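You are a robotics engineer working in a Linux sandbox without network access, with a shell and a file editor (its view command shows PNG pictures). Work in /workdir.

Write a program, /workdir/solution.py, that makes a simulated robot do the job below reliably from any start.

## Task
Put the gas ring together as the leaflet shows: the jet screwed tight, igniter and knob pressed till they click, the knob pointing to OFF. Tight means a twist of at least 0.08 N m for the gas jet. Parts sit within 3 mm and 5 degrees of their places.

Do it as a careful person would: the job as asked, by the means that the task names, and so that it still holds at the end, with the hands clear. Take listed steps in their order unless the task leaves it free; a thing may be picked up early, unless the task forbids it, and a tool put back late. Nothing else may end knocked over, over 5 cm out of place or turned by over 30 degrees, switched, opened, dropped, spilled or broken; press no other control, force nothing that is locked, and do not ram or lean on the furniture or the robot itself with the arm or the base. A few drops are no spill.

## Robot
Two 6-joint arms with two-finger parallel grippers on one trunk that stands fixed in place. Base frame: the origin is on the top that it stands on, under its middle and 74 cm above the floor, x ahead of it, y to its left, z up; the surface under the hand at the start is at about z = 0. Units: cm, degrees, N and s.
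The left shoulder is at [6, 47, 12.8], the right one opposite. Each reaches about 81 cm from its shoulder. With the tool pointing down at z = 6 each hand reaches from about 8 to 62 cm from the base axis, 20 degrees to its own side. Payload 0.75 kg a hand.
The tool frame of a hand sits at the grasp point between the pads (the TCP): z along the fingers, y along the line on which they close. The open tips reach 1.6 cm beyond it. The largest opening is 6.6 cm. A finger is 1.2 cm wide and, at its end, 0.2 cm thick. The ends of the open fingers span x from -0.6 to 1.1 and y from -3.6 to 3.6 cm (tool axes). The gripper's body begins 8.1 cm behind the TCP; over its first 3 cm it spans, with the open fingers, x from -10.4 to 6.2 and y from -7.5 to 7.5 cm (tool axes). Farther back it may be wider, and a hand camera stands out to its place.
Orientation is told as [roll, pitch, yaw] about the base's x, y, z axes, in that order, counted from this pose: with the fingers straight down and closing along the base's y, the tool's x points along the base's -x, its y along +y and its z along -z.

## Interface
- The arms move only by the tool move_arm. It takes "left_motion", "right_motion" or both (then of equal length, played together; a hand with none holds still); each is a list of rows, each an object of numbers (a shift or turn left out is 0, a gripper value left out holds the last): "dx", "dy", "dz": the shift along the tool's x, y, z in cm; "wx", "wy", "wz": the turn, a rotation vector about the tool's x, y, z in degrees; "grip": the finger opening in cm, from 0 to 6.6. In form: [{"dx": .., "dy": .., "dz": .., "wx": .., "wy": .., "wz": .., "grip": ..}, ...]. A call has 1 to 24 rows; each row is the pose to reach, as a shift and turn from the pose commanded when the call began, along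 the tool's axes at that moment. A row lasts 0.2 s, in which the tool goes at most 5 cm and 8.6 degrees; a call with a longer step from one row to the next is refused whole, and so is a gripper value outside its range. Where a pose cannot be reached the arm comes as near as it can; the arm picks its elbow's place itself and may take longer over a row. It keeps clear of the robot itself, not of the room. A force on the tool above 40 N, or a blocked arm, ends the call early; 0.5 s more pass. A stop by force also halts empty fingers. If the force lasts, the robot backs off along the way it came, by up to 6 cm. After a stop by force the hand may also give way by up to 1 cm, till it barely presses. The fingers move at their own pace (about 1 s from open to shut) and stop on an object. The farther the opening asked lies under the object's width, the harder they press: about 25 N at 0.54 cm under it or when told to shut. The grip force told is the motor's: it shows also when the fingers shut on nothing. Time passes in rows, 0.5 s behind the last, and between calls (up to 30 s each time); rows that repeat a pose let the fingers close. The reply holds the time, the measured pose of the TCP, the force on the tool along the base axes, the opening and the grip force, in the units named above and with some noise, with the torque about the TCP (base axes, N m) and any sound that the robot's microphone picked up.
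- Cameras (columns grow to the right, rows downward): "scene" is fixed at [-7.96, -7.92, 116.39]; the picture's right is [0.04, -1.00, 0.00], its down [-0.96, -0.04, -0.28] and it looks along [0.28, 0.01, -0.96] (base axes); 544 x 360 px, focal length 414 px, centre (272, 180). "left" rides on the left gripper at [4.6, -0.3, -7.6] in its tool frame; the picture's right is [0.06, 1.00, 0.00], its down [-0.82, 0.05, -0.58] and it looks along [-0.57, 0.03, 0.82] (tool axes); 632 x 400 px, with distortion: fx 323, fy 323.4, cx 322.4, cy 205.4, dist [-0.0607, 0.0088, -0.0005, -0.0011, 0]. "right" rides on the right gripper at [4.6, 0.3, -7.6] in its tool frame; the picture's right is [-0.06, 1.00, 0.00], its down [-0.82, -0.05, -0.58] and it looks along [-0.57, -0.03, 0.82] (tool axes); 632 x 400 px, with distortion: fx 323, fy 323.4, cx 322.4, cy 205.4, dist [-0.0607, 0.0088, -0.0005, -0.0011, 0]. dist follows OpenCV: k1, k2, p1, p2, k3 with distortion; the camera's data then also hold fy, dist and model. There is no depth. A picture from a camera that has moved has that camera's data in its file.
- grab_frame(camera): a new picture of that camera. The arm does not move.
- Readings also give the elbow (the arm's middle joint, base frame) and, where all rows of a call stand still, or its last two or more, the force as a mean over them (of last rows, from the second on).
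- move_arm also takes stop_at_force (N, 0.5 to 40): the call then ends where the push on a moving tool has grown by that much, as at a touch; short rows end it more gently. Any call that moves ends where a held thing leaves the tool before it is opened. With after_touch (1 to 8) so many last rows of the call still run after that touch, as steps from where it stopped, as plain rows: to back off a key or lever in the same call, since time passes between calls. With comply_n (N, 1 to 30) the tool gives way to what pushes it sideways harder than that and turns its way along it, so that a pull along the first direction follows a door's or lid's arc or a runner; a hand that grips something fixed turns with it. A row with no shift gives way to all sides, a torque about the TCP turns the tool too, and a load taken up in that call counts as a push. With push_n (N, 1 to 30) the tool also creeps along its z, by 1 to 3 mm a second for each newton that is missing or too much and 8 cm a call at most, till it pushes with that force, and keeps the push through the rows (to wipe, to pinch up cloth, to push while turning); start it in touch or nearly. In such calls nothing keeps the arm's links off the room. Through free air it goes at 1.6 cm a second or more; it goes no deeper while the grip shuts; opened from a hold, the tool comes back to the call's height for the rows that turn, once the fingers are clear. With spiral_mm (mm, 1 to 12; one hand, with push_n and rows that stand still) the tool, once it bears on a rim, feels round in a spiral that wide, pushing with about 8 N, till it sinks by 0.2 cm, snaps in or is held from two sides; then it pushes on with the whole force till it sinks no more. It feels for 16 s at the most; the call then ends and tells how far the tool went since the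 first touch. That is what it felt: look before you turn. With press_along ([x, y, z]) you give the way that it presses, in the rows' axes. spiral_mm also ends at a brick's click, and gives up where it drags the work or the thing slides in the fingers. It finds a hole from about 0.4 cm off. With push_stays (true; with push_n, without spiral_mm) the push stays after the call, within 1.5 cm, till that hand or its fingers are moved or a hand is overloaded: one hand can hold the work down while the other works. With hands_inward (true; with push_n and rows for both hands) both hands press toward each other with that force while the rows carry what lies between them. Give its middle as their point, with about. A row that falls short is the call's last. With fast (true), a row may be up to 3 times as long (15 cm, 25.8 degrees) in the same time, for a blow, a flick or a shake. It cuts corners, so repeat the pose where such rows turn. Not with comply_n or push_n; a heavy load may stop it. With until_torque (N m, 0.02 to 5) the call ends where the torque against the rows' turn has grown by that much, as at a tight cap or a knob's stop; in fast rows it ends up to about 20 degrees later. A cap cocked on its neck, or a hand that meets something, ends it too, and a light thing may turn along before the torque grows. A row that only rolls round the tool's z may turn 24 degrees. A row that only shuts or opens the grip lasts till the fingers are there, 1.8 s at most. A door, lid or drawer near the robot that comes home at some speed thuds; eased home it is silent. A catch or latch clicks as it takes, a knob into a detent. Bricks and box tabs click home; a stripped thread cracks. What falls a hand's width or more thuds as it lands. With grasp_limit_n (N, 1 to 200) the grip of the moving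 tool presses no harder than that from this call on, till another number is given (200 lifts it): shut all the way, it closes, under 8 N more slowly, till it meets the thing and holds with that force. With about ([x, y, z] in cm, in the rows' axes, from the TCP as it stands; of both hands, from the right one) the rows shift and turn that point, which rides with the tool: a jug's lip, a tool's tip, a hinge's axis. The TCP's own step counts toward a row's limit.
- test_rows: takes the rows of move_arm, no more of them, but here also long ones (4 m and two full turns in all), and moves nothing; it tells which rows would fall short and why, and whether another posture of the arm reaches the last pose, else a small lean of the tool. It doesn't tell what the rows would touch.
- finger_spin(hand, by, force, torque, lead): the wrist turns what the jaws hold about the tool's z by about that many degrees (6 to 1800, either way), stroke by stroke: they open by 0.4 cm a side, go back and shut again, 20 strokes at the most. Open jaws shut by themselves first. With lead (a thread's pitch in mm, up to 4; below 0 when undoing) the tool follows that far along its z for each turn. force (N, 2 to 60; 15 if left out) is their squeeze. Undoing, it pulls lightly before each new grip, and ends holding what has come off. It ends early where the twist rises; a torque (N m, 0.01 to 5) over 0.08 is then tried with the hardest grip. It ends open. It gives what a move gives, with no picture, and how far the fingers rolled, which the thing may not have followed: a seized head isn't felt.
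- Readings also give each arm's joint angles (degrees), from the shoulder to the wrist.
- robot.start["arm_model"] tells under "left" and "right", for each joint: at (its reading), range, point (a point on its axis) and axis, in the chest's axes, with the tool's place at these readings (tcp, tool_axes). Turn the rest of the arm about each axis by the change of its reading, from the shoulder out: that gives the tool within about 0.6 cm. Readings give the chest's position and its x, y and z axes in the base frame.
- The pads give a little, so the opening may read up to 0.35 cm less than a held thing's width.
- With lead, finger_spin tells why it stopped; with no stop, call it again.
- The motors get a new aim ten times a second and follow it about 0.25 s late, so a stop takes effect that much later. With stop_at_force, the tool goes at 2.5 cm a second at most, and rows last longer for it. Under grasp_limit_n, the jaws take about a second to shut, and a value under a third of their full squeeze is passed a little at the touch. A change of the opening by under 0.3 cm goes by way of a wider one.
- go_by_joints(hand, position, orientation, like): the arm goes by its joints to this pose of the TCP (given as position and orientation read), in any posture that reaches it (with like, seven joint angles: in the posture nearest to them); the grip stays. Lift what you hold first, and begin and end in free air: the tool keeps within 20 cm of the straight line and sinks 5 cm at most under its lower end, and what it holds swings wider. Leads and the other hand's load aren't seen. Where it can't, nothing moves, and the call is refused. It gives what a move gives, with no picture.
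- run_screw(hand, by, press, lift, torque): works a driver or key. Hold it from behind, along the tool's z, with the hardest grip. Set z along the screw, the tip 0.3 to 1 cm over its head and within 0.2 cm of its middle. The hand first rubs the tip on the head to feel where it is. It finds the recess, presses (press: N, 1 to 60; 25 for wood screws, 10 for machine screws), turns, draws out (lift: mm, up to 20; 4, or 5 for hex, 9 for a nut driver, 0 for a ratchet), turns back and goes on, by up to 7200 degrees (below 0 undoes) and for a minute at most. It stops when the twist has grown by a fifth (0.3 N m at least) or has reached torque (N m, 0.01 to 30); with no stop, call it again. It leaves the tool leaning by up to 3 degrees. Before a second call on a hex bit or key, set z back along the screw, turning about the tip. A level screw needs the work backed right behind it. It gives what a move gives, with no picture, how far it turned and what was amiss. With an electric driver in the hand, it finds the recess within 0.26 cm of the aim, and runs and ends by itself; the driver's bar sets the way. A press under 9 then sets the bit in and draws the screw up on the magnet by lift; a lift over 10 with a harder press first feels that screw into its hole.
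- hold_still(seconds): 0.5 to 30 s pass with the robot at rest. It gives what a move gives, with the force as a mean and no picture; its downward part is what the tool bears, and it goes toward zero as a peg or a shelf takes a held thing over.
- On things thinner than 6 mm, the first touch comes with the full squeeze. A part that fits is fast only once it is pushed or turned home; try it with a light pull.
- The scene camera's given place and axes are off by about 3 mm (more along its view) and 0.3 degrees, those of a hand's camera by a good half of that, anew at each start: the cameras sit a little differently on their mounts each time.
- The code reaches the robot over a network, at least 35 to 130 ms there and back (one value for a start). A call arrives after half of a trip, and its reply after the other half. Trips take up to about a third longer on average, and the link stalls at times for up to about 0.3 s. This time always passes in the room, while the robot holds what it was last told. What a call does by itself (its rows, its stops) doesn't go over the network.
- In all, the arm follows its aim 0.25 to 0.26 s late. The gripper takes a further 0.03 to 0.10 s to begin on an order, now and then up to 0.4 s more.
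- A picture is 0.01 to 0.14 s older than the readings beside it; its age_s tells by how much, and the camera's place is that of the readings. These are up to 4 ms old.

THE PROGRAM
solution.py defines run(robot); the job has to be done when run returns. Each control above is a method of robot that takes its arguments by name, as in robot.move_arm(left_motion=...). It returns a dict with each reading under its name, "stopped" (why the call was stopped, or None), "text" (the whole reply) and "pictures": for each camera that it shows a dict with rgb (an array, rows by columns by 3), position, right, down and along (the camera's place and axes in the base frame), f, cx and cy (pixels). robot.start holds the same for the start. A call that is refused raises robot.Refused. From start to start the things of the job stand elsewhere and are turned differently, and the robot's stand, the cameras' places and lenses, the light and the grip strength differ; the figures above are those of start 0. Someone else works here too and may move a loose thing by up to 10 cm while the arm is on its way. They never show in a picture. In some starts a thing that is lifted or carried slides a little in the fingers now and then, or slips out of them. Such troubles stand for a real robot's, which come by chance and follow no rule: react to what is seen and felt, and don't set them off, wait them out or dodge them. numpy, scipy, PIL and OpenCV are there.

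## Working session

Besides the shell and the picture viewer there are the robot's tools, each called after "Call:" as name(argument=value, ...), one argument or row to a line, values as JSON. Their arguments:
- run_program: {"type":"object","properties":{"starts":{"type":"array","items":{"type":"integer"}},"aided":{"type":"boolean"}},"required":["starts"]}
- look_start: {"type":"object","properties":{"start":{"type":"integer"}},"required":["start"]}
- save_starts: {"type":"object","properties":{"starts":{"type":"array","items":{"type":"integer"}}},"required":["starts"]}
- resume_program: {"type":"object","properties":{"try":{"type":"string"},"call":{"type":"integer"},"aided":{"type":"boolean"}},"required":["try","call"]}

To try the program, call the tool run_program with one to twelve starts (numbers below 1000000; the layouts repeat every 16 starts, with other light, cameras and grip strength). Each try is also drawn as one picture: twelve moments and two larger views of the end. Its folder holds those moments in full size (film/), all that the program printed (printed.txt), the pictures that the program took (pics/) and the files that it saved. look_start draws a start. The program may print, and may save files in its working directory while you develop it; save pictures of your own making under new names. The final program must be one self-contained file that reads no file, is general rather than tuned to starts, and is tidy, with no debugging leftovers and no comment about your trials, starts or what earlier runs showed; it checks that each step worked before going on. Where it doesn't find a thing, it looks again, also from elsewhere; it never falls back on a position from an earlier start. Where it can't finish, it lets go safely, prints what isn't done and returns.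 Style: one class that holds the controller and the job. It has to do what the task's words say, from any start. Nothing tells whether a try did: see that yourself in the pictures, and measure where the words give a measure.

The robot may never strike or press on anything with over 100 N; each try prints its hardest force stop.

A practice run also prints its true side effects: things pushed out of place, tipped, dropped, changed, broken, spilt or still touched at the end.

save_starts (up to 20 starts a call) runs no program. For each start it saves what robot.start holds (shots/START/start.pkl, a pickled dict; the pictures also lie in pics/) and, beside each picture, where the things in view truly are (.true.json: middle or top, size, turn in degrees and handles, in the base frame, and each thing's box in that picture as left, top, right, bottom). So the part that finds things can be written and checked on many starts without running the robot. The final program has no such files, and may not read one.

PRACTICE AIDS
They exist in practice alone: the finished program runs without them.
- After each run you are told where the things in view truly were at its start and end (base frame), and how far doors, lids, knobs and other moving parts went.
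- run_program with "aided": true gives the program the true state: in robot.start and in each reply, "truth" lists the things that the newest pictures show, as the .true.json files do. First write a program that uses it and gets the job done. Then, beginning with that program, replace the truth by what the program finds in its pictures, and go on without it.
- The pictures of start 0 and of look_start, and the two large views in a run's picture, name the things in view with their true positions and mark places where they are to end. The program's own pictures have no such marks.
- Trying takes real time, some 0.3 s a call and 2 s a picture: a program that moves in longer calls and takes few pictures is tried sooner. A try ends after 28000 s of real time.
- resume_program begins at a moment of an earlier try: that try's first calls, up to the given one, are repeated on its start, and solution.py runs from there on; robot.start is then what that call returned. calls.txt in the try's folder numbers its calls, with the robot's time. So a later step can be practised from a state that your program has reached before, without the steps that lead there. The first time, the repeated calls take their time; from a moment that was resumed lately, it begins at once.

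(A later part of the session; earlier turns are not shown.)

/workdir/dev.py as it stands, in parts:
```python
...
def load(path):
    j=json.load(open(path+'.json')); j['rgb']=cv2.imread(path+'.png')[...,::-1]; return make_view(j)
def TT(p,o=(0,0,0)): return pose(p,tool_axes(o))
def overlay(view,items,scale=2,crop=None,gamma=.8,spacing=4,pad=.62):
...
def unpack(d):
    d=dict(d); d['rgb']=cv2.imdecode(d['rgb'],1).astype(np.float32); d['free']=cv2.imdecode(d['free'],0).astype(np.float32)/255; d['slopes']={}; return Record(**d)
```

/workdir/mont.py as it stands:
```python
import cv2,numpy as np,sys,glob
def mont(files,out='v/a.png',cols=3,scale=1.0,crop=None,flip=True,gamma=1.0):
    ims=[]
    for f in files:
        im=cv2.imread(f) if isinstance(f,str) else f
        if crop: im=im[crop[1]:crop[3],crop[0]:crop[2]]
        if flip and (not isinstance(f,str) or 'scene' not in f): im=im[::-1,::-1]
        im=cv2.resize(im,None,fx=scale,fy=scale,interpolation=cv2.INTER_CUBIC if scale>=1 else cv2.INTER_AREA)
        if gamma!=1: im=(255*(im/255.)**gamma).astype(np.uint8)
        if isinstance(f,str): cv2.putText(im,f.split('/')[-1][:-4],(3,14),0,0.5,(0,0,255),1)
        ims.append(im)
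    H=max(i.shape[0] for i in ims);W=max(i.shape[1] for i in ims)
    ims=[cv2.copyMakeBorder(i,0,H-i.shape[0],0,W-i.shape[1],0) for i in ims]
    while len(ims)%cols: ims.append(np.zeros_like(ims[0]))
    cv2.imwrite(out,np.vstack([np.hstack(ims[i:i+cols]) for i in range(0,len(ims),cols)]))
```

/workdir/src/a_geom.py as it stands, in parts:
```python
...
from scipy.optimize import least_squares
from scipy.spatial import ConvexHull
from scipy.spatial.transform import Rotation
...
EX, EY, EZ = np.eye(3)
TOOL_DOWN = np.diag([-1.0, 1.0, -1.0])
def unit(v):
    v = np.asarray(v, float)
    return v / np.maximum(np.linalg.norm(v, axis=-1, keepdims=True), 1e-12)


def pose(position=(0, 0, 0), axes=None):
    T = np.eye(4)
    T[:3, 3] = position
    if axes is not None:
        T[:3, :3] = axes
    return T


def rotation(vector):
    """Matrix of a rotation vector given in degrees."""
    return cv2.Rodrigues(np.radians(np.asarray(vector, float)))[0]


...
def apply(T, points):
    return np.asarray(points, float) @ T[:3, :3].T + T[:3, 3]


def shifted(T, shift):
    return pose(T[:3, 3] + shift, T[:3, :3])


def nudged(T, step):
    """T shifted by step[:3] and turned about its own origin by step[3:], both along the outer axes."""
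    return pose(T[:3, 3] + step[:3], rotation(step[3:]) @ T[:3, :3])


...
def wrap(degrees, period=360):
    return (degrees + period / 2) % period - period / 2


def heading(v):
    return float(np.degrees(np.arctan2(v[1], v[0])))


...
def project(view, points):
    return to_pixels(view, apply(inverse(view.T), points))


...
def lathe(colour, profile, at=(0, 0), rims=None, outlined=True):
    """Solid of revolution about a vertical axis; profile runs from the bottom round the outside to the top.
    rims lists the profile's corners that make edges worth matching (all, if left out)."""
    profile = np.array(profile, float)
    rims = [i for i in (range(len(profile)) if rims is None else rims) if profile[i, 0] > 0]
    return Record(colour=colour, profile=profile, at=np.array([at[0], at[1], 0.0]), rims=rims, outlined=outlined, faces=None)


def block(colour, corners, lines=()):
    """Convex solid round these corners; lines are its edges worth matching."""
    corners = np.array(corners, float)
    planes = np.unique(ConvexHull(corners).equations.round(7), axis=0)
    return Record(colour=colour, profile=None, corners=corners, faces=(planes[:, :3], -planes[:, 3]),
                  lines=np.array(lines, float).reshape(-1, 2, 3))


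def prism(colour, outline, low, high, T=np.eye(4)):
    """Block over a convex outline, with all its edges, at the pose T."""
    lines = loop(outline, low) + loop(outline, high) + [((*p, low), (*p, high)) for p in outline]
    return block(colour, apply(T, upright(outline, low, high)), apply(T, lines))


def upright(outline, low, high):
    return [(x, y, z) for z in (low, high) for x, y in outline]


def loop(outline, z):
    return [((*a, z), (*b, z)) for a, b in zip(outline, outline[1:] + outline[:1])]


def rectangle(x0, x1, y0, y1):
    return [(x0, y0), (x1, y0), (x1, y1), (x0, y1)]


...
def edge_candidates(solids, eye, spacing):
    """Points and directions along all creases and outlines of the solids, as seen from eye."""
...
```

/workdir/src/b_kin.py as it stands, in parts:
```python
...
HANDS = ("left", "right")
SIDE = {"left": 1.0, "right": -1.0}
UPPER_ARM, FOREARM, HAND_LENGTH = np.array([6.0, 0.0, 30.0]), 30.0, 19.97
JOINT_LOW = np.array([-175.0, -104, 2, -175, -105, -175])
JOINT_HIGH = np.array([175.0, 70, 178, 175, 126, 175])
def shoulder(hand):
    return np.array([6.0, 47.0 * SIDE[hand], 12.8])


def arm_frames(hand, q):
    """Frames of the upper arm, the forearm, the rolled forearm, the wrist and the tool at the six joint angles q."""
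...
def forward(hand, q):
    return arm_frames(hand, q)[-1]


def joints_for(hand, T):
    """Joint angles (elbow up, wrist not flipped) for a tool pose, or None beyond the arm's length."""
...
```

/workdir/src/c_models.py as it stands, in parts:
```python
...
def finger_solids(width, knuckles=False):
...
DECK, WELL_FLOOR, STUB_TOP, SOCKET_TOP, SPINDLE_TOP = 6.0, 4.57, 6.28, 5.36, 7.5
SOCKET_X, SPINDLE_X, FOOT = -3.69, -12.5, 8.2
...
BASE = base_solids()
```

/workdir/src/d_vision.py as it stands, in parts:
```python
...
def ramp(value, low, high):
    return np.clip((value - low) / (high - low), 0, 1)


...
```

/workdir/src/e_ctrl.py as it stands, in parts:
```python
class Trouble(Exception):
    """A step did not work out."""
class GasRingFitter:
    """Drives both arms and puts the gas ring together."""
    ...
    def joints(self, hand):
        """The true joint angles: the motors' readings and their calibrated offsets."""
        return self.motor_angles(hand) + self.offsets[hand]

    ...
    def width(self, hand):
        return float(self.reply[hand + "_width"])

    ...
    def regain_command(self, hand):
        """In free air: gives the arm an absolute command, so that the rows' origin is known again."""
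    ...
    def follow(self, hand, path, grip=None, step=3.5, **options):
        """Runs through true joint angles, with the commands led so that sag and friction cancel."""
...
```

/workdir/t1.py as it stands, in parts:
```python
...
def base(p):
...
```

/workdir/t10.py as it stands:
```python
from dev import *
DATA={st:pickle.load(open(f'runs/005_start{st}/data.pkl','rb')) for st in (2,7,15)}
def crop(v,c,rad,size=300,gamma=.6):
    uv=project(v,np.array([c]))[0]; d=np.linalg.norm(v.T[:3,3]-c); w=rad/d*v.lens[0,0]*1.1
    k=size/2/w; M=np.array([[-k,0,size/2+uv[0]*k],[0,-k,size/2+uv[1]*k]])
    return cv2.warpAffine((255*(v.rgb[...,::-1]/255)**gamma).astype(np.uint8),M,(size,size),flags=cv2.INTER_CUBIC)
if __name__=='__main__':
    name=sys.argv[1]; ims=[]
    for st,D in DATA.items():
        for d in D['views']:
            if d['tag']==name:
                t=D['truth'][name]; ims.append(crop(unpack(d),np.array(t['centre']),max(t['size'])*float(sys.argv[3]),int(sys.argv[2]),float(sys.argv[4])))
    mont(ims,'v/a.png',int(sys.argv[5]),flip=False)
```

View /workdir/v/a.png

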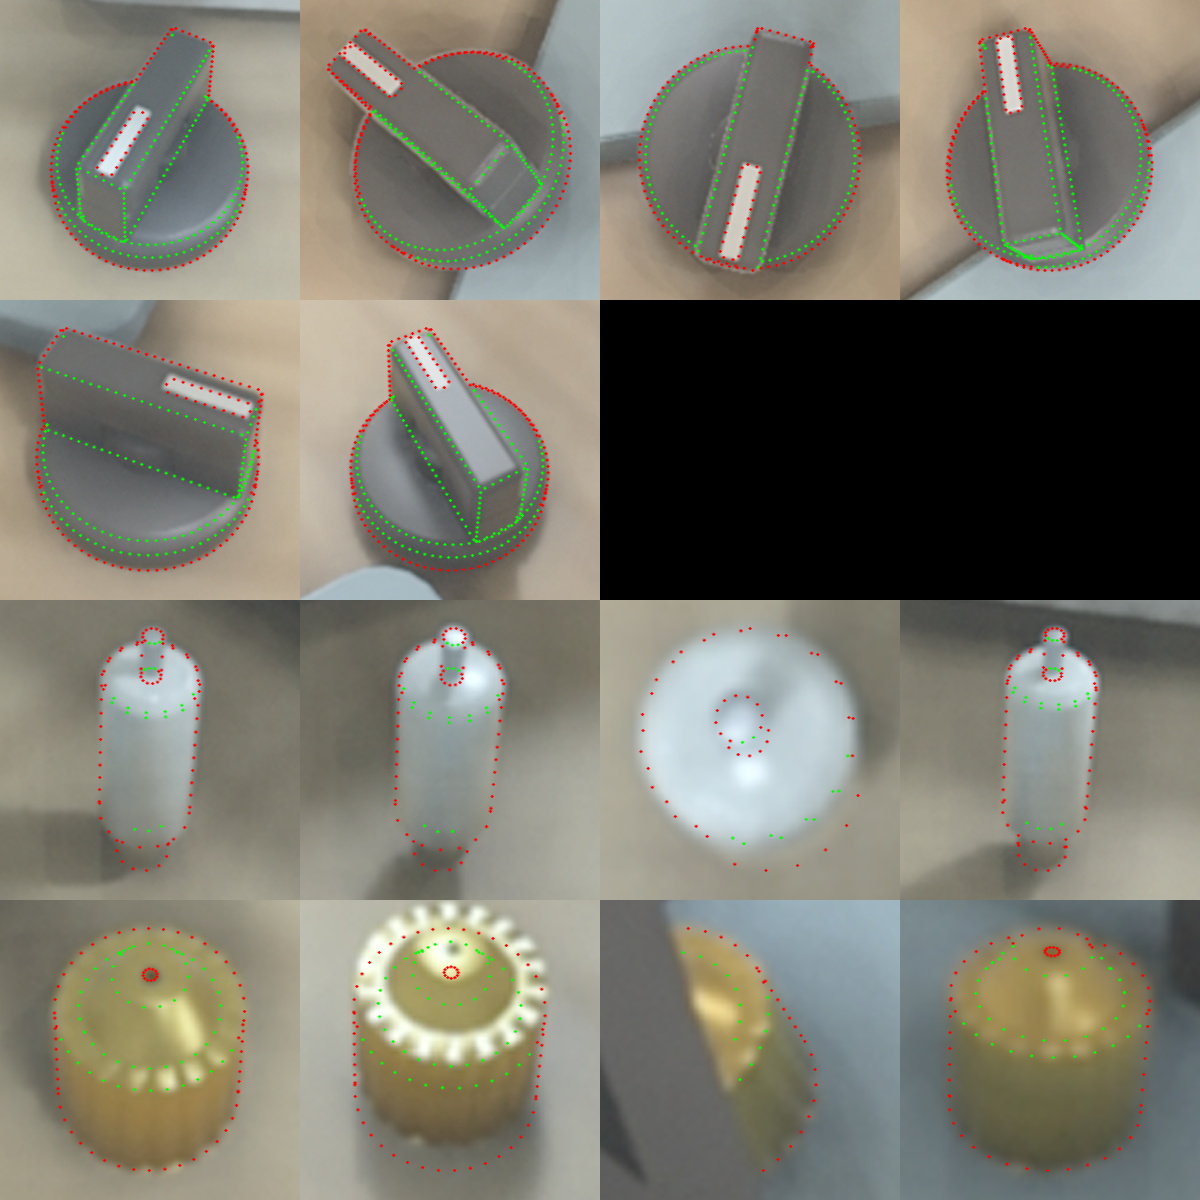

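```bash
cd /workdir && cat >> src/c_models.py <<'E'


def support_solids():
    fin = [(8.57, 1.92), (8.57, 3.8), (8.0, 4.48), (3.8, 4.48), (3.8, 4.0), (6.2, 1.92)]
    solids = []
    for T in (turned(EZ, quarter) for quarter in (0, 90, 180, 270)):
        solids += [prism("black", rectangle(7.8, 8.58, -8.58, 8.58), 1.76, 2.53, T),
                   prism("black", fin, -0.28, 0.28, T @ turned(EX, 90)),
                   lathe("black", [(0, 0), (0.52, 0), (0.52, 1.76), (0, 1.76)], apply(T, (FOOT, FOOT, 0))[:2], [1])]
    return solids


def spot(colour, radius, z, at=(0, 0)):
    return lathe(colour, [(0, z), (radius, z), (radius, z + 0.002), (0, z + 0.002)], at, [2])


POINTER = rectangle(0.3, 1.66, -0.137, 0.137)
SHAPES = {
    "gas jet": [lathe("brass", [(0, 0), (0.83, 0), (0.83, 1.22), (0.62, 1.22), (0.3, 1.66), (0, 1.66)], rims=[1, 2, 4])],
    "drip bowl": [lathe("black", [(1.7, 0), (5.85, 0), (6.9, 1.5), (7.59, 1.5), (7.59, 1.63), (6.74, 1.63), (5.71, 0.13),
                                  (1.9, 0.13), (1.9, 1.6), (1.7, 1.6)], rims=[3, 4, 5, 6, 8]),
                  spot("hole", 0.8, 0.13, (SOCKET_X, 0))],
    "igniter": [lathe("white", [(0, 0.7), (0.5, 0.7), (0.5, 2.75), (0.4, 2.85), (0, 2.85)], rims=[1, 2]),
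                lathe("steel", [(0, 0), (0.31, 0), (0.31, 0.7), (0, 0.7)], rims=[1]),
                lathe("steel", [(0, 2.85), (0.105, 2.85), (0.105, 3.36), (0, 3.36)], rims=[2])],
    "burner body": [lathe("steel", [(1.16, 0), (1.6, 0), (1.6, 2.11), (3.0, 2.11), (3.0, 2.69), (2.3, 2.69), (2.3, 3.1),
                                    (2.02, 3.28), (2.02, 2.69), (1.16, 2.69)])],
    "flame crown": [lathe("brass", [(2.425, 0), (3.0, 0), (3.0, 1.22), (2.425, 1.22)])],
    "burner cover": [lathe("black", [(0, 0), (2.3, 0), (2.3, 0.65), (2.985, 0.65), (2.985, 1.17), (2.7, 1.4), (0, 1.4)], rims=[1, 3, 4])],
    "pan support": support_solids(),
    "control knob": [lathe("black", [(0, 0), (1.885, 0), (1.885, 0.46), (1.76, 0.66), (0, 0.66)], rims=[1, 2]),
                     prism("black", rectangle(-1.73, 1.73, -0.445, 0.445), 0.66, 2.3),
                     block("white", upright(POINTER, 2.3, 2.302), loop(POINTER, 2.302))]}
E
cat > t15.py <<'E'
from t10 import *
def hand_spheres(width):
    S=[(0,y,-7.4,1.3) for y in (-6.5,-4.3,-2,0,2,4.3,6.5)]
    S+=[(4.9,y,-8.7,2.2) for y in (-.9,.9)]+[(0,0,z,3.6) for z in (-11.5,-15,-19)]+[(-7,0,-13.5,3.6),(-4,0,-12,3)]
    return np.array(S,float)
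ims=[]
for st in (7,):
    D=DATA[st]
    for d,yaw in zip([d for d in D['views'] if d['tag']=='hand'],(0,-90)):
        v=unpack(d); T=TT([30,14,26],[0,0,yaw])
        im=overlay(v,[(finger_solids(6.6,True),T)],scale=1.5,gamma=.5)
        for s in hand_spheres(6.6):
            c=apply(T,s[:3]); uv=project(v,c[None])[0]*1.5; r=s[3]/np.linalg.norm(c-v.T[:3,3])*323*1.5
            cv2.circle(im,tuple(uv.astype(int)),int(r),(255,255,0),1,cv2.LINE_AA)
        ims.append(im)
mont(ims,'v/a.png',2)
E
python t15.py
```

```text
(no output)
```

View /workdir/v/a.png

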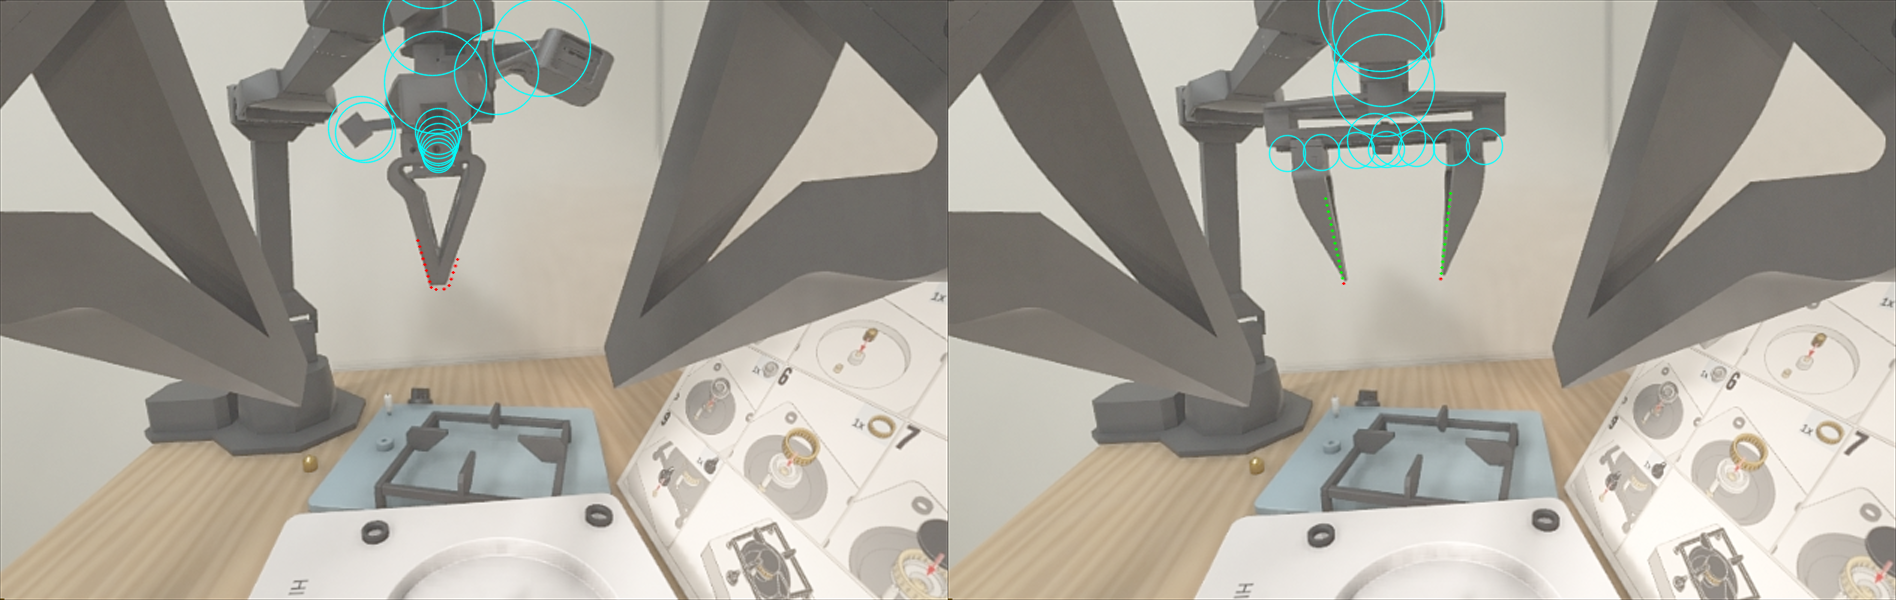

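```bash
cd /workdir && python - <<'E'
import json,glob,numpy as np
for s in range(16):
    T={}
    for f in glob.glob(f'shots/{s}/pics/*.true.json'):
        j=json.load(open(f))
        j=j if isinstance(j,list) else j.get('things',j)
        for t in j: T[t['name']+('L' if t['name']=='blue board' and t['centre'][1]>5 else '')]=t
    b=T['gas ring base']; l=T['leaflet']
    print(s,b['centre'][:2],b['yaw'],'leaf',np.round(np.array(l['centre'][:2])-b['centre'][:2],1),l['yaw'],'|',' '.join(f"{k.split()[-1][:4]}({t['centre'][0]:.0f},{t['centre'][1]:.0f},{t['centre'][2]:.1f}{',T%d'%t['tilt'] if t['tilt'] else ''})" for k,t in T.items() if k not in('gas ring base','leaflet')))
E
```

```text
0 [35.0, -6.0] -90.0 leaf [26.6  2.6] -92.0 | bowl(45,-43,1.9) body(18,-25,1.7) crow(22,-44,1.7) cove(25,-55,0.9,T5) supp(41,33,2.9,T3) jet(23,40,0.8,T89) knob(15,33,1.2) boar(34,25,1.0) boar(34,-39,0.5)
1 [30.0, -6.0] -90.0 leaf [26.8  2.4] -89.0 | bowl(39,-44,1.9) body(13,-24,2.7) crow(30,-57,0.7) cove(10,-13,0.7) supp(36,24,3.4) jet(16,16,0.9) knob(18,41,1.8,T22) boar(32,26,1.0) boar(28,-34,0.5)
2 [35.0, 4.0] -90.0 leaf [25.5  0. ] -90.0 | bowl(49,-36,1.9) body(29,-32,2.7) crow(19,-21,1.3,T13) cove(22,-41,0.7) supp(34,39,3.4) jet(16,24,0.9) igni(31,19,1.7) knob(17,13,1.2) boar(37,-28,0.5) boar(34,34,1.0)
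3 [35.0, -1.5] -92.0 leaf [25.5  0.5] -90.0 | bowl(36,-46,1.9) body(20,-32,2.7) crow(14,-11,0.7) cove(22,-46,1.7) supp(37,29,3.4) igni(45,14,0.5,T90) knob(21,15,1.2) boar(34,-35,0.5) boar(33,30,1.0)
4 [35.0, -6.0] -90.0 leaf [26.3 -0.1] -90.0 | bowl(49,-40,1.9) body(15,-12,1.7) crow(18,-24,1.2,T11) cove(16,-35,0.7) supp(44,30,2.9,T3) jet(17,20,0.9) knob(39,15,2.2) boar(36,-35,0.5) boar(36,27,1.0)
5 [34.3, 4.7] -90.0 leaf [26.4 -0.2] -88.0 | bowl(35,-46,1.6,T7) body(50,-28,2.7) crow(21,-32,1.3,T13) cove(20,-24,1.7) supp(34,34,3.4) jet(34,54,0.9) knob(46,46,2.2) boar(38,37,1.0) boar(37,-29,0.5)
6 [34.3, -6.2] -88.0 leaf [27.   0.5] -88.0 | bowl(48,-42,1.9) body(32,-30,2.7) crow(20,-42,1.5,T17) cove(19,-34,1.7) supp(40,29,3.4) jet(16,4,0.9) igni(34,11,1.7) knob(14,28,1.2) boar(34,26,1.0) boar(36,-40,0.5)
7 [30.0, 4.0] -90.0 leaf [25.5  0. ] -90.0 | bowl(34,-21,1.9) body(24,-42,2.2,T57) crow(37,-36,1.7) cove(10,-9,0.7) supp(32,28,3.4) jet(13,33,0.9) knob(25,49,1.9,T23) boar(32,34,1.0) boar(32,-26,0.5)Traceback (most recent call last):
  File "<stdin>", line 8, in <module>
KeyError: 'leaflet'
```

```bash
cd /workdir && cat > t16.py <<'E'
import json,glob,numpy as np
def truth(s):
    T={}
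    for f in glob.glob(f'/workdir/shots/{s}/pics/*.true.json'):
        j=json.load(open(f))
        j=j if isinstance(j,list) else j.get('things',j)
        for t in j: T[t['name']+('L' if t['name']=='blue board' and t['centre'][1]>5 else '')]=t
    return T
if __name__=='__main__':
  for s in range(8,16):
    T=truth(s); b=T['gas ring base']; l=T.get('leaflet',b)
    print(s,b['centre'][:2],b['yaw'],'leaf',np.round(np.array(l['centre'][:2])-b['centre'][:2],1),l['yaw'],'|',' '.join(f"{k.split()[-1][:4]}({t['centre'][0]:.0f},{t['centre'][1]:.0f},{t['centre'][2]:.1f}{',T%d'%t['tilt'] if t['tilt'] else ''})" for k,t in T.items() if k not in('gas ring base','leaflet')))
E
python t16.py; python - <<'E'
import sys; sys.path.insert(0,'/workdir')
from mont import mont
mont([f'/workdir/shots/{s}/pics/000_scene.png' for s in range(16)],'/workdir/v/a.png',4,scale=.88)
E
```

```text
8 [28.3, -6.3] -92.0 leaf [0. 0.] -92.0 | bowl(39,-47,1.9) body(21,-49,2.7) crow(24,-31,1.7) cove(14,-25,1.4,T19) supp(37,30,2.9,T3) jet(33,10,0.9) knob(11,14,1.2) boar(30,25,1.0) boar(29,-38,0.5)
9 [35.0, -6.0] -90.0 leaf [25.5  0. ] -90.0 | bowl(45,-46,1.9) body(25,-27,2.7) crow(10,-15,0.7) cove(20,-41,0.9,T5) supp(44,26,3.4) knob(26,35,2.2) boar(37,-36,0.5) boar(37,25,1.0)
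10 [35.0, 4.0] -90.0 leaf [25.7 -3.9] -89.0 | bowl(32,-19,1.9) body(13,-26,1.7) crow(18,-15,1.2,T12) cove(24,-41,1.7) supp(39,31,3.4) jet(20,27,1.9) knob(21,44,2.2) boar(35,33,1.0) boar(34,-26,0.5)
11 [33.7, -6.4] -92.0 leaf [26.8  0.4] -90.0 | bowl(38,-30,1.9) body(31,-53,1.7) crow(20,-32,1.6,T19) cove(22,-52,0.9,T5) supp(40,26,3.4) knob(25,36,2.2) boar(36,-36,0.5) boar(36,28,1.0)
12 [35.0, -1.0] -90.0 leaf [26.5  0.4] -91.0 | bowl(40,-23,1.9) body(18,-29,1.7) crow(14,-14,0.7) cove(18,-38,0.7) supp(36,28,3.4) jet(18,14,0.9) knob(25,48,1.2) boar(36,-30,0.5) boar(34,31,1.0)
13 [35.0, 9.0] -90.0 leaf [25.5  0. ] -90.0 | bowl(45,-25,1.9) body(16,-22,1.7) crow(31,-33,1.7) cove(21,-7,0.7) supp(41,40,3.4) jet(16,35,0.9) igni(38,26,1.7) knob(22,39,2.2) boar(37,42,1.0) boar(36,-20,0.5)
14 [35.0, -5.8] -92.0 leaf [26.5  0.3] -92.0 | bowl(48,-41,1.9) body(30,-29,2.7) crow(19,-36,1.6,T19) cove(32,-47,1.7) supp(42,28,2.9,T3) jet(40,12,1.9) knob(18,38,1.2) boar(35,-36,0.5) boar(34,24,1.0)
15 [33.8, 8.3] -91.0 leaf [27.4  1.4] -88.0 | bowl(52,-28,1.9) body(18,-17,1.7) crow(30,-11,1.7) cove(25,-36,1.7) supp(38,36,3.4) jet(22,29,1.9) igni(23,54,0.5,T90) knob(16,27,1.2) boar(37,-22,0.5) boar(34,38,1.0)
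```

View /workdir/v/a.png

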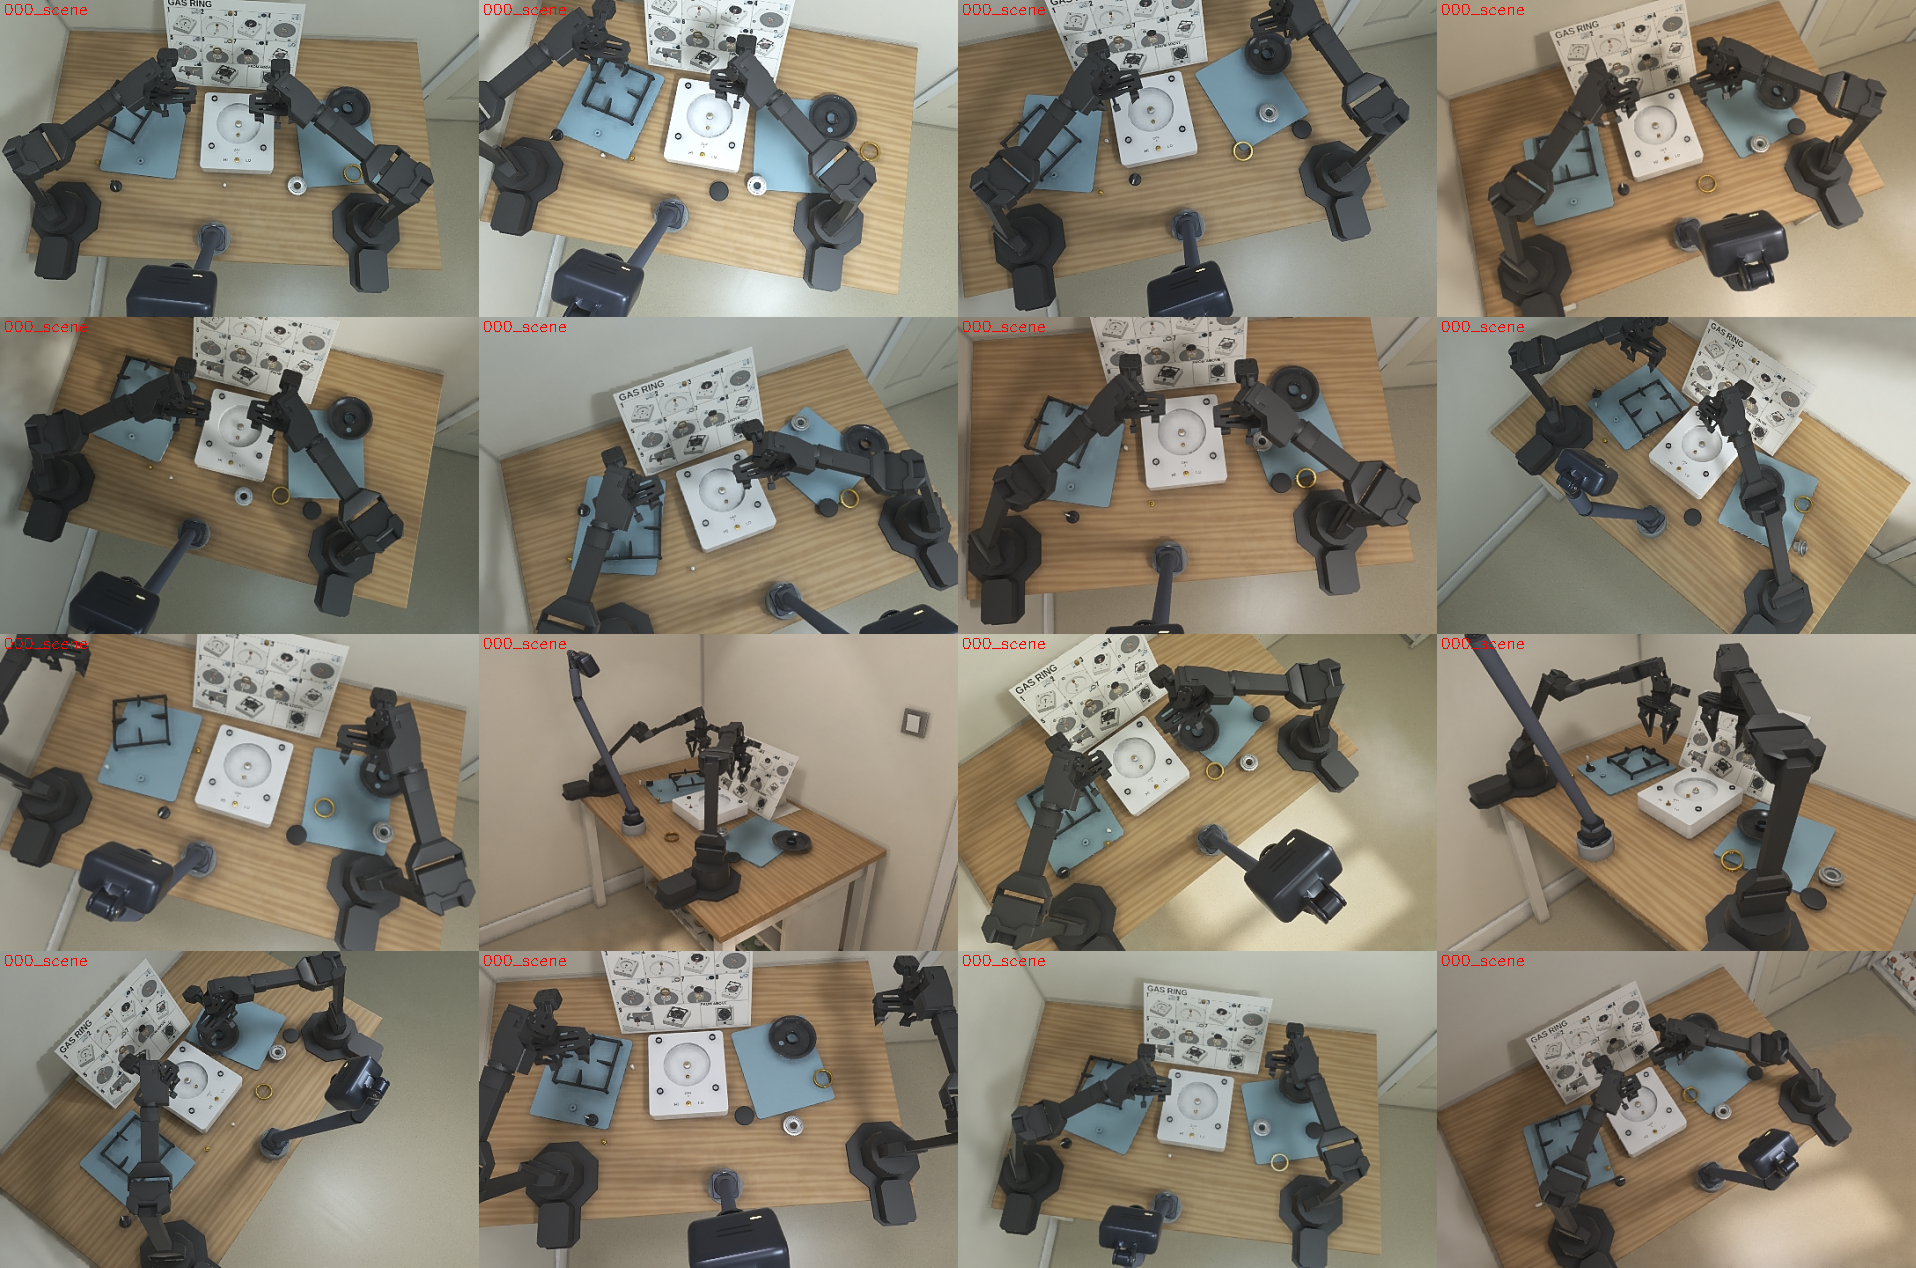

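```bash
cd /workdir && python - <<'E'
s=open('src/a_geom.py').read()
s=s.replace('''    return Record(colour=colour, profile=profile, at=np.array([at[0], at[1], 0.0]), rims=rims, outlined=outlined, faces=None)''',
'''    at, (radius, top), bottom = np.array([at[0], at[1], 0.0]), profile.max(0), profile[:, 1].min()
    return Record(colour=colour, profile=profile, at=at, rims=rims, outlined=outlined, faces=None,
                  low=at + (-radius, -radius, bottom), high=at + (radius, radius, top))''')
s=s.replace('''                  lines=np.array(lines, float).reshape(-1, 2, 3))''','''                  lines=np.array(lines, float).reshape(-1, 2, 3), low=corners.min(0), high=corners.max(0))''')
open('src/a_geom.py','w').write(s)
E
cat > src/d_world.py <<'E'


# ---------------------------------------------------------------- room and clearance

ROOMY = 1.5


def distance_to(solid, points):
    """Distance of points from a solid; below zero inside."""
    if solid.faces is not None:
        return (points @ solid.faces[0].T - solid.faces[1]).max(1)
    local = points - solid.at
    p = np.c_[np.hypot(local[:, 0], local[:, 1]), local[:, 2]][:, None] - solid.profile
    side = np.roll(solid.profile, -1, 0) - solid.profile
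    along = np.clip(np.sum(p * side, 2) / np.sum(side * side, 1), 0, 1)
    distance = np.linalg.norm(p - along[..., None] * side, axis=2).min(1)
    crossed = ((p[..., 1] > 0) != (p[..., 1] > side[:, 1])) & (p[..., 0] < p[..., 1] * side[:, 0] / (side[:, 1] + 1e-12))
    return np.where(crossed.sum(1) % 2, -distance, distance)


def clearance(spheres, obstacles):
    """Least gap (ROOMY at most) between spheres (x, y, z, radius) and obstacles (solids, pose)."""
    least, reach = ROOMY, spheres[:, 3:] + ROOMY
    for solids, T in obstacles:
        local = (spheres[:, :3] - T[:3, 3]) @ T[:3, :3]
        low, high = np.array([s.low for s in solids]), np.array([s.high for s in solids])
        near = np.flatnonzero(np.all((local + reach > low.min(0)) & (local - reach < high.max(0)), 1))
        if len(near):
            touches = np.all(((local + reach)[near, None] > low) & ((local - reach)[near, None] < high), 2)
            for number in np.flatnonzero(touches.any(0)):
                some = near[touches[:, number]]
                least = min(least, (distance_to(solids[number], local[some]) - spheres[some, 3]).min())
    return least


def moved(T, spheres):
    return np.c_[apply(T, spheres[:, :3]), spheres[:, 3]]


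HAND_BODY = np.array([(x, y, -9.8, 2.7) for x in (-1.7, 1.7) for y in (-6, -3, 0, 3, 6)]
                     + [(5.3, y, -8.3, 2.0) for y in (-0.6, 0.6)] + [(-9, y, -12.2, 3.6) for y in (-1, 1)]
                     + [(-5, 0, -12.5, 2.8), (0, 0, -14, 4.0), (0, 0, -19.5, 4.3)])
FINGER = np.array([(x0 + (x1 - x0) * u, y0 + (y1 - y0) * v, z, radius)
                   for z, x0, x1, y0, y1, radius in ((1.55, -0.15, 0.85, 0.05, 0.15, 0.05), (1.0, -0.35, 0.95, 0.05, 0.4, 0.05),
                                                     (0.3, -0.6, 1.1, 0.1, 0.7, 0.05), (-0.6, -0.9, 1.25, 0.2, 1.1, 0.1),
                                                     (-1.7, -1.3, 1.45, 0.3, 1.6, 0.2), (-2.9, -1.7, 1.7, 0.5, 2.1, 0.3),
                                                     (-4.2, -2.2, 2.3, 0.7, 2.5, 0.5), (-5.6, -2.6, 2.7, 1.0, 2.3, 0.9))
                   for u in (0, 0.5, 1) for v in (0, 1)])


def finger_spheres(width):
    one = FINGER + (0, width / 2, 0, 0)
    return np.vstack([one, one * (1, -1, 1, 1)])


def arm_spheres(hand, q, carried):
    """Spheres that fill the arm and its hand; carried are further ones that ride on the tool."""
    upper, fore, _, _, tool = arm_frames(hand, q)
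    links = [(*apply(upper, (x, 0, z)), 4.6) for x, z in ((0, 12), (0, 18), (0, 24), (0, 29.5), (6, 30))]
    links += [(*apply(fore, (0, 0, z)), 4.3) for z in (6, 12, 18, 24)]
    return np.vstack([links, moved(tool, np.vstack([HAND_BODY, carried]))])


def surface_spheres(solids, radius):
    points = edge_candidates(solids, np.array([0, 0, 1e3]), 1.5)[0]
    return np.c_[points, np.full(len(points), radius)]


def joint_strain(q):
    """How awkward a posture is: 0 for an easy one, infinite for one that the arm cannot hold."""
    if q is None:
        return np.inf
    room = np.minimum(q - JOINT_LOW, JOINT_HIGH - q)
    if room.min() < 3 or q[2] < 26 or q[4] < 14 or abs(q[3]) > 110:
        return np.inf
    return float(np.sum(ramp(12 - room, 0, 9) ** 2) + 2 * ramp(50 - q[2], 0, 24) ** 2 + ramp(40 - q[4], 0, 26) ** 2
                 + 0.3 * (q[3] / 60) ** 2 + 0.15 * (q[5] / 120) ** 2)


TABLE = [block("wood", upright(rectangle(-60, 140, -140, 140), -30, 0))]
BOARD_TOP = 1.0
BOARD = [block("blue", upright(rectangle(-15, 15, -12.5, 12.5), 0, BOARD_TOP), loop(rectangle(-15, 15, -12.5, 12.5), BOARD_TOP))]
LEAFLET = [block("paper", [(x, y, z) for x, z in ((-9.65, 0), (9.65, 0), (0, 26.5)) for y in (-21, 21)])]
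WALL = [block("wall", upright(rectangle(-100, 150, 0, 40), 0, 120))]
MAST = [lathe("robot", [(0, 0), (6, 0), (6, 6), (3, 12), (3, 70), (0, 70)])]
PEDESTALS = [lathe("robot", [(0, 0), (11, 0), (11, 2.2), (7, 2.2), (7, 10), (5.5, 17), (0, 17)], shoulder(hand)[:2]) for hand in HANDS]
E
cat >> src/c_models.py <<'E'


def hold(point, width, opening, yaws=range(0, 360, 15), tilts=range(-70, 71, 5), pad=0.3):
    """A way to grip a part: the point of it between the pads, its width there, and how far the fingers open."""
    return Record(point=np.array(point, float), width=width, opening=opening, yaws=yaws, tilts=tilts, pad=pad)


ANY_TURN = range(0, 360, 15)
# In the leaflet's order. seat: the part's place in the base's frame; turns: the turns about its axis that it may have there;
# entry: how far above its seat the part first meets something.
PARTS = {
    "gas jet": Record(seat=(0, 0, 5.47), turns=ANY_TURN, entry=0.85, holds=[hold((0, 0, 0.8), 1.66, 3.4, pad=0.0)]),
    "drip bowl": Record(seat=(0, 0, WELL_FLOOR), turns=(0,), entry=1.45, holds=[hold((0, 0, 1.15), 3.8, 5.4)]),
    "igniter": Record(seat=(SOCKET_X, 0, SOCKET_TOP - 0.7), turns=ANY_TURN, entry=0.7, holds=[hold((0, 0, 2.2), 1.0, 2.8)]),
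    "burner body": Record(seat=(0, 0, WELL_FLOOR), turns=ANY_TURN, entry=1.6, holds=[hold((0, 0, 2.6), 6.0, 6.6)]),
    "flame crown": Record(seat=(0, 0, 7.26), turns=ANY_TURN, entry=0.6, holds=[hold((0, 0, 0.9), 6.0, 6.6)]),
    "burner cover": Record(seat=(0, 0, 7.83), turns=ANY_TURN, entry=0.65, holds=[hold((0, 0, 1.1), 5.97, 6.6)]),
    "pan support": Record(seat=(0, 0, DECK), turns=(0, 90, 180, 270), entry=0.5,
                          holds=[hold(apply(turned(EZ, a), (5.4, 0, 3.7)), 0.56, 2.6, (a, a + 180)) for a in (0, 90, 180, 270)]),
    "control knob": Record(seat=(SPINDLE_X, 0, 6.2), turns=(0,), entry=1.35, holds=[hold((0, 0, 1.5), 0.89, 2.8, (0, 180))])}
for _name, _part in PARTS.items():
    _part.solids = SHAPES[_name]
    _part.height = max(solid.high[2] for solid in _part.solids)
    _part.radius = max(solid.high[0] for solid in _part.solids)
    _part.round = len(_part.turns) > 4
E
cat > src/f_plan.py <<'E'

    # ------------------------------------------------------------ planning

    def obstacles(self, without=None):
        fixed = [(TABLE + MAST + PEDESTALS, np.eye(4)), (WALL, pose((0, self.wall, 0))), (BASE, self.base), (LEAFLET, self.leaflet)]
        return (fixed + [(BOARD, T) for T in self.boards]
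                + [(PARTS[name].solids, T) for name, T in self.places.items() if name != without])

    def carried(self, hand, width=None):
        """Spheres for the fingers and for what they hold."""
        spheres, load = finger_spheres(self.width(hand) if width is None else width), self.load[hand]
        return np.vstack([spheres, moved(load.in_tool, surface_spheres(PARTS[load.name].solids, 0.1))]) if load else spheres

    def gap(self, hand, postures, carried, obstacles, mind_other_arm=False):
        spheres = np.vstack([arm_spheres(hand, q, carried) for q in postures])
        least = clearance(spheres, obstacles)
        if mind_other_arm:
            other = OTHER[hand]
            theirs = arm_spheres(other, self.joints(other), finger_spheres(self.width(other))[::6])
            least = min(least, (cdist(spheres[:, :3], theirs[:, :3]) - spheres[:, 3:] - theirs[:, 3]).min() - 1.5)
        return least

    def route(self, hand, goal, width=None):
        """Joint angles to pass on the way to the posture goal, or None."""
        start, carried, obstacles = self.joints(hand), self.carried(hand, width), self.obstacles()
        ends = [self.gap(hand, [q], carried, obstacles, True) for q in (start, goal)]

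        def free(a, b):
            count = int(np.abs((b - a) * (1.1, 1.1, 0.8, 0.4, 0.4, 0.2)).max() / 1.2) + 2
            wanted = min([1.2] + [end - 0.15 for end, q in zip(ends, (start, goal)) if q is a or q is b])
            postures = np.linspace(a, b, count)
            return all(self.gap(hand, postures[first::4], carried, obstacles, True) > wanted for first in (2, 0, 1, 3) if first < count)

        def raised(q, height):
            T = forward(hand, q)
            for _ in range(8):
                lifted = joints_for(hand, shifted(T, height * EZ))
                if joint_strain(lifted) < 2:
                    return lifted
                outward = unit((T[:3, 3] - shoulder(hand)) * (1, 1, 0))
                T = nudged(T, np.r_[0, 0, 0, (5 if q[2] < 90 else -5) * np.cross(outward, EZ)])
            return q

        options = [[]] + [[raised(start, up), raised(goal, down)] for up, down in ((3, 3), (7, 3), (3, 7), (7, 7), (12, 12))]
        chance = np.random.default_rng(1)
        for _ in range(60):
            up, down = raised(start, chance.uniform(2, 12)), raised(goal, chance.uniform(2, 12))
            options.append([up, up + (down - up) * chance.uniform(0.2, 0.8) + chance.normal(0, (10, 10, 14, 5, 14, 30)), down])
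        for via in options:
            stops = [start, *via, goal]
            if all(joint_strain(q) < np.inf for q in via) and all(free(a, b) for a, b in zip(stops, stops[1:])):
                return stops[1:]
        return None

    def travel(self, hand, goal, grip=None):
        """Takes the tool through free air to the pose goal."""
        q = joints_for(hand, goal)
        if not self.command_known[hand]:
            self.regain_command(hand)
        path = None if q is None else self.route(hand, q, grip)
        if path is None and q is not None and self.park(OTHER[hand]):
            path = self.route(hand, q, grip)
        if path is None:
            raise Trouble("no free way for the %s arm" % hand)
        if not self.follow(hand, path, grip):
            raise Trouble("the %s arm was stopped on its way" % hand)

    def park(self, hand):
        """Takes the arm aside. True if it had to move."""
        goal = pose((35, 41 * SIDE[hand], 22), TOOL_DOWN)
        if np.linalg.norm(self.tool(hand)[:3, 3] - goal[:3, 3]) < 3:
            return False
        if not self.command_known[hand]:
            self.regain_command(hand)
        path = self.route(hand, joints_for(hand, goal))
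        return path is not None and self.follow(hand, path)

    def grasps(self, name):
        """Ways to hold a part, with the tool's pose in the part's frame."""
        for grip in PARTS[name].holds:
            for yaw, tilt in itertools.product(grip.yaws, grip.tilts):
                tool = pose(grip.point, rotation(yaw * EZ) @ rotation(tilt * EY) @ TOOL_DOWN) @ pose((-grip.pad, 0, -PAD_Z))
                yield Record(hold=grip, yaw=yaw, tilt=tilt, tool=tool)

    def stroke_cost(self, hand, T, rise, width, obstacles):
        """What it costs to come down by rise to the tool pose T with that opening; infinite where that cannot be done."""
        postures = [joints_for(hand, shifted(T, share * rise)) for share in (0, 0.3, 1)]
        strain = max(joint_strain(q) for q in postures)
        if strain == np.inf:
            return strain
        gap = self.gap(hand, postures, finger_spheres(width), obstacles)
        return strain + 1.5 * ramp(0.8 - gap, 0, 0.8) ** 2 if gap > 0.03 else np.inf

    @staticmethod
    def way_up(T):
        """The steepest way along which open fingers at T slide off what lies between them."""
        return unit(EZ - T[2, 1] * T[:3, 1])

    def plan_move(self, name, start, goals, tilt_limit=90, hands=HANDS, shunned=()):
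        """The best hand, grasp and goal to take a part from the pose start to one of the poses goals, or None."""
        part, obstacles, options = PARTS[name], self.obstacles(name), []
        for hand, grasp in itertools.product(hands, self.grasps(name)):
            T = start @ grasp.tool
            if abs(grasp.tilt) <= tilt_limit and T[2, 2] < -0.3 and abs(T[2, 1]) < 0.45:
                cost = (grasp.tilt / 25) ** 2 + 8 * T[2, 1] ** 2 + joint_strain(joints_for(hand, T))
                cost += sum(2.0 * (hand == h and abs(wrap(heading(T[:3, 1]) - way, 180)) < 35) for h, way in shunned)
                if cost < np.inf:
                    options.append((cost, hand, grasp, T))
        best, endings = None, {}
        for cost, hand, grasp, T in sorted(options, key=lambda option: option[0]):
            if best and cost > best.cost:
                break
            key = (hand, grasp.tilt) if part.round else (hand, grasp.tilt, grasp.yaw, id(grasp.hold))
            if key not in endings:
                endings[key] = self.plan_ending(hand, name, grasp.tool, grasp.hold, goals)
            if endings[key]:
                cost += endings[key].cost + self.stroke_cost(hand, T, HOVER * self.way_up(T), grasp.hold.opening, obstacles)
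                if cost < (best.cost if best else np.inf):
                    best = Record(cost=cost, hand=hand, grasp=grasp, goal=endings[key].goal)
        return best

    def plan_ending(self, hand, name, tool, grip, goals):
        """The best goal and turn to set down a part that is held with the tool at that pose in its frame, or None."""
        part, obstacles, best = PARTS[name], self.obstacles(name), None
        options = [(joint_strain(joints_for(hand, goal @ turned(EZ, turn) @ tool)), goal, turn) for goal in goals for turn in part.turns]
        for cost, goal, turn in sorted(options, key=lambda option: option[0]):
            if cost >= (best.cost / 2 if best else np.inf):
                break
            T = goal @ turned(EZ, turn)
            cost += self.stroke_cost(hand, T @ tool, (part.entry + 2) * EZ, min(grip.width + 1.0, 6.6), obstacles)
            if cost < (best.cost if best else np.inf):
                best = Record(cost=cost, goal=goal, pose=T)
        return best
E
sed -i 's/^from scipy.spatial import ConvexHull/from scipy.spatial import ConvexHull\nfrom scipy.spatial.distance import cdist/' src/a_geom.py
sed -i 's/^SIDE = {"left": 1.0, "right": -1.0}/SIDE = {"left": 1.0, "right": -1.0}\nOTHER = {"left": "right", "right": "left"}\nPAD_Z = 1.05\nHOVER = 4.0/' src/b_kin.py
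cat > t17.py <<'E'
from dev import *
from t16 import truth
class Fake:
    def __init__(s,st): s.start=pickle.load(open(f'shots/{st}/start.pkl','rb'))
def world(s,T):
    c=T['gas ring base']; s.base=pose((c['centre'][0]+1.7,c['centre'][1],0),rotation(EZ*(c['yaw']+90))); s.wall=c['centre'][1]+66.5
    s.leaflet=pose(s.base[:3,3]+[24.5,0,0]); s.boards=[pose((*t['centre'][:2],0),rotation(EZ*(t['yaw']+90))) for k,t in T.items() if 'board' in k]
    s.places={k:pose(T[k]['centre'],rotation(EZ*(T[k]['yaw']+90))@rotation(EY*T[k]['tilt']*(T[k]['tilt']>40)))@pose((0,0,-PARTS[k].height/2)) for k in PARTS if k in T}
    s.load=dict.fromkeys(HANDS)
GasRingFitter.setup=lambda s:None
if __name__=='__main__':
  for st in map(int,sys.argv[1:]):
    s=GasRingFitter(Fake(st)); world(s,truth(st)); out=[]
    for k,p in PARTS.items():
        seat=s.base@pose(p.seat); t=time.time()
        if k in s.places:
            b=s.plan_move(k,s.places[k],[seat],0 if k=='gas jet' else 35)
            out.append(f"{k.split()[-1]}:"+(f"{b.hand[0]}{b.grasp.tilt} c{b.cost:.1f}" if b else 'NONE')+f" {time.time()-t:.1f}s")
        s.places[k]=seat
    print(st,' | '.join(out))
E
python t17.py 0 1 2 3 4 5 6 7 8 9 10 11 12 13 14 15
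```

```text
0 jet:NONE 0.0s | bowl:r0 c0.1 0.2s | body:r0 c0.0 0.0s | crown:r0 c0.5 0.4s | cover:r0 c0.6 0.5s | support:l-10 c0.2 0.0s | knob:l15 c0.8 0.0s
1 jet:NONE 0.0s | bowl:r0 c0.2 0.2s | body:r0 c0.0 0.1s | crown:r0 c0.5 0.4s | cover:r0 c0.8 0.7s | support:l-5 c0.1 0.0s | knob:l5 c0.5 0.0s
2 jet:l0 c1.0 0.1s | bowl:r-15 c0.9 0.2s | igniter:l0 c0.0 0.1s | body:r-15 c0.5 0.2s | crown:r-15 c1.0 0.3s | cover:r-15 c1.4 0.4s | support:l0 c0.1 0.0s | knob:l5 c0.5 0.0s
3 bowl:r0 c0.2 0.3s | igniter:NONE 0.1s | body:r-5 c0.0 0.1s | crown:r-5 c0.7 0.7s | cover:r-5 c0.8 0.6s | support:l0 c0.0 0.0s | knob:l-5 c0.5 0.0s
4 jet:NONE 0.0s | bowl:r0 c0.2 0.2s | body:r0 c0.0 0.1s | crown:r0 c0.3 0.3s | cover:r0 c0.7 0.6s | support:l-10 c0.2 0.1s | knob:l10 c0.6 0.0s
5 jet:l0 c1.3 0.1s | bowl:r-15 c1.1 0.2s | body:r-15 c0.4 0.2s | crown:r-15 c1.1 0.4s | cover:r-15 c1.3 0.3s | support:l0 c0.0 0.0s | knob:l0 c0.3 0.0s
6 jet:r0 c1.1 0.1s | bowl:r0 c0.2 0.3s | igniter:l-15 c0.5 0.2s | body:r0 c0.0 0.0s | crown:r-5 c0.9 0.6s | cover:r0 c0.7 0.6s | support:l-10 c0.2 0.0s | knob:l15 c0.8 0.0s
7 jet:l0 c1.0 0.1s | bowl:r-5 c0.7 0.3s | body:r-10 c0.2 0.1s | crown:r-10 c0.9 0.4s | cover:l-5 c0.9 0.8s | support:l0 c0.0 0.0s | knob:l0 c0.2 0.0s
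8 jet:NONE 0.0s | bowl:r0 c0.1 0.1s | body:r0 c0.0 0.0s | crown:r0 c0.5 0.3s | cover:r0 c0.6 0.4s | support:l0 c0.1 0.0s | knob:l0 c0.4 0.0s
9 bowl:r0 c0.2 0.2s | body:r0 c0.0 0.0s | crown:r0 c0.5 0.4s | cover:r0 c0.6 0.4s | support:l-10 c0.2 0.0s | knob:l10 c0.5 0.0s
10 jet:l0 c1.0 0.1s | bowl:r15 c1.1 0.2s | body:r-15 c0.5 0.1s | crown:r-15 c0.9 0.3s | cover:r-15 c1.4 0.3s | support:l0 c0.0 0.0s | knob:l15 c0.6 0.0s
11 bowl:r0 c0.3 0.3s | body:r0 c0.0 0.0s | crown:r0 c0.7 0.4s | cover:r0 c0.7 0.4s | support:l-10 c0.2 0.0s | knob:l-5 c0.5 0.0s
12 jet:l0 c2.4 0.1s | bowl:r0 c0.3 0.2s | body:r-5 c0.0 0.1s | crown:r-5 c0.7 0.5s | cover:r-5 c0.9 0.5s | support:l0 c0.1 0.0s | knob:l0 c0.2 0.0s
13 jet:l0 c1.0 0.1s | bowl:r-25 c1.8 0.2s | igniter:l0 c0.0 0.1s | body:r25 c1.6 0.2s | crown:r25 c2.6 0.3s | cover:l-5 c0.8 0.6s | support:l0 c0.0 0.0s | knob:l0 c0.3 0.0s
14 jet:NONE 0.0s | bowl:r0 c0.4 0.3s | body:r0 c0.0 0.0s | crown:r0 c0.7 0.5s | cover:r0 c0.7 0.4s | support:l-10 c0.2 0.0s | knob:l10 c0.5 0.0s
15 jet:l0 c1.0 0.1s | bowl:r-20 c1.5 0.1s | igniter:NONE 0.1s | body:l-25 c1.3 0.2s | crown:l-20 c1.7 0.5s | cover:r-20 c2.0 0.2s | support:l0 c0.0 0.0s | knob:l0 c0.4 0.0s
```

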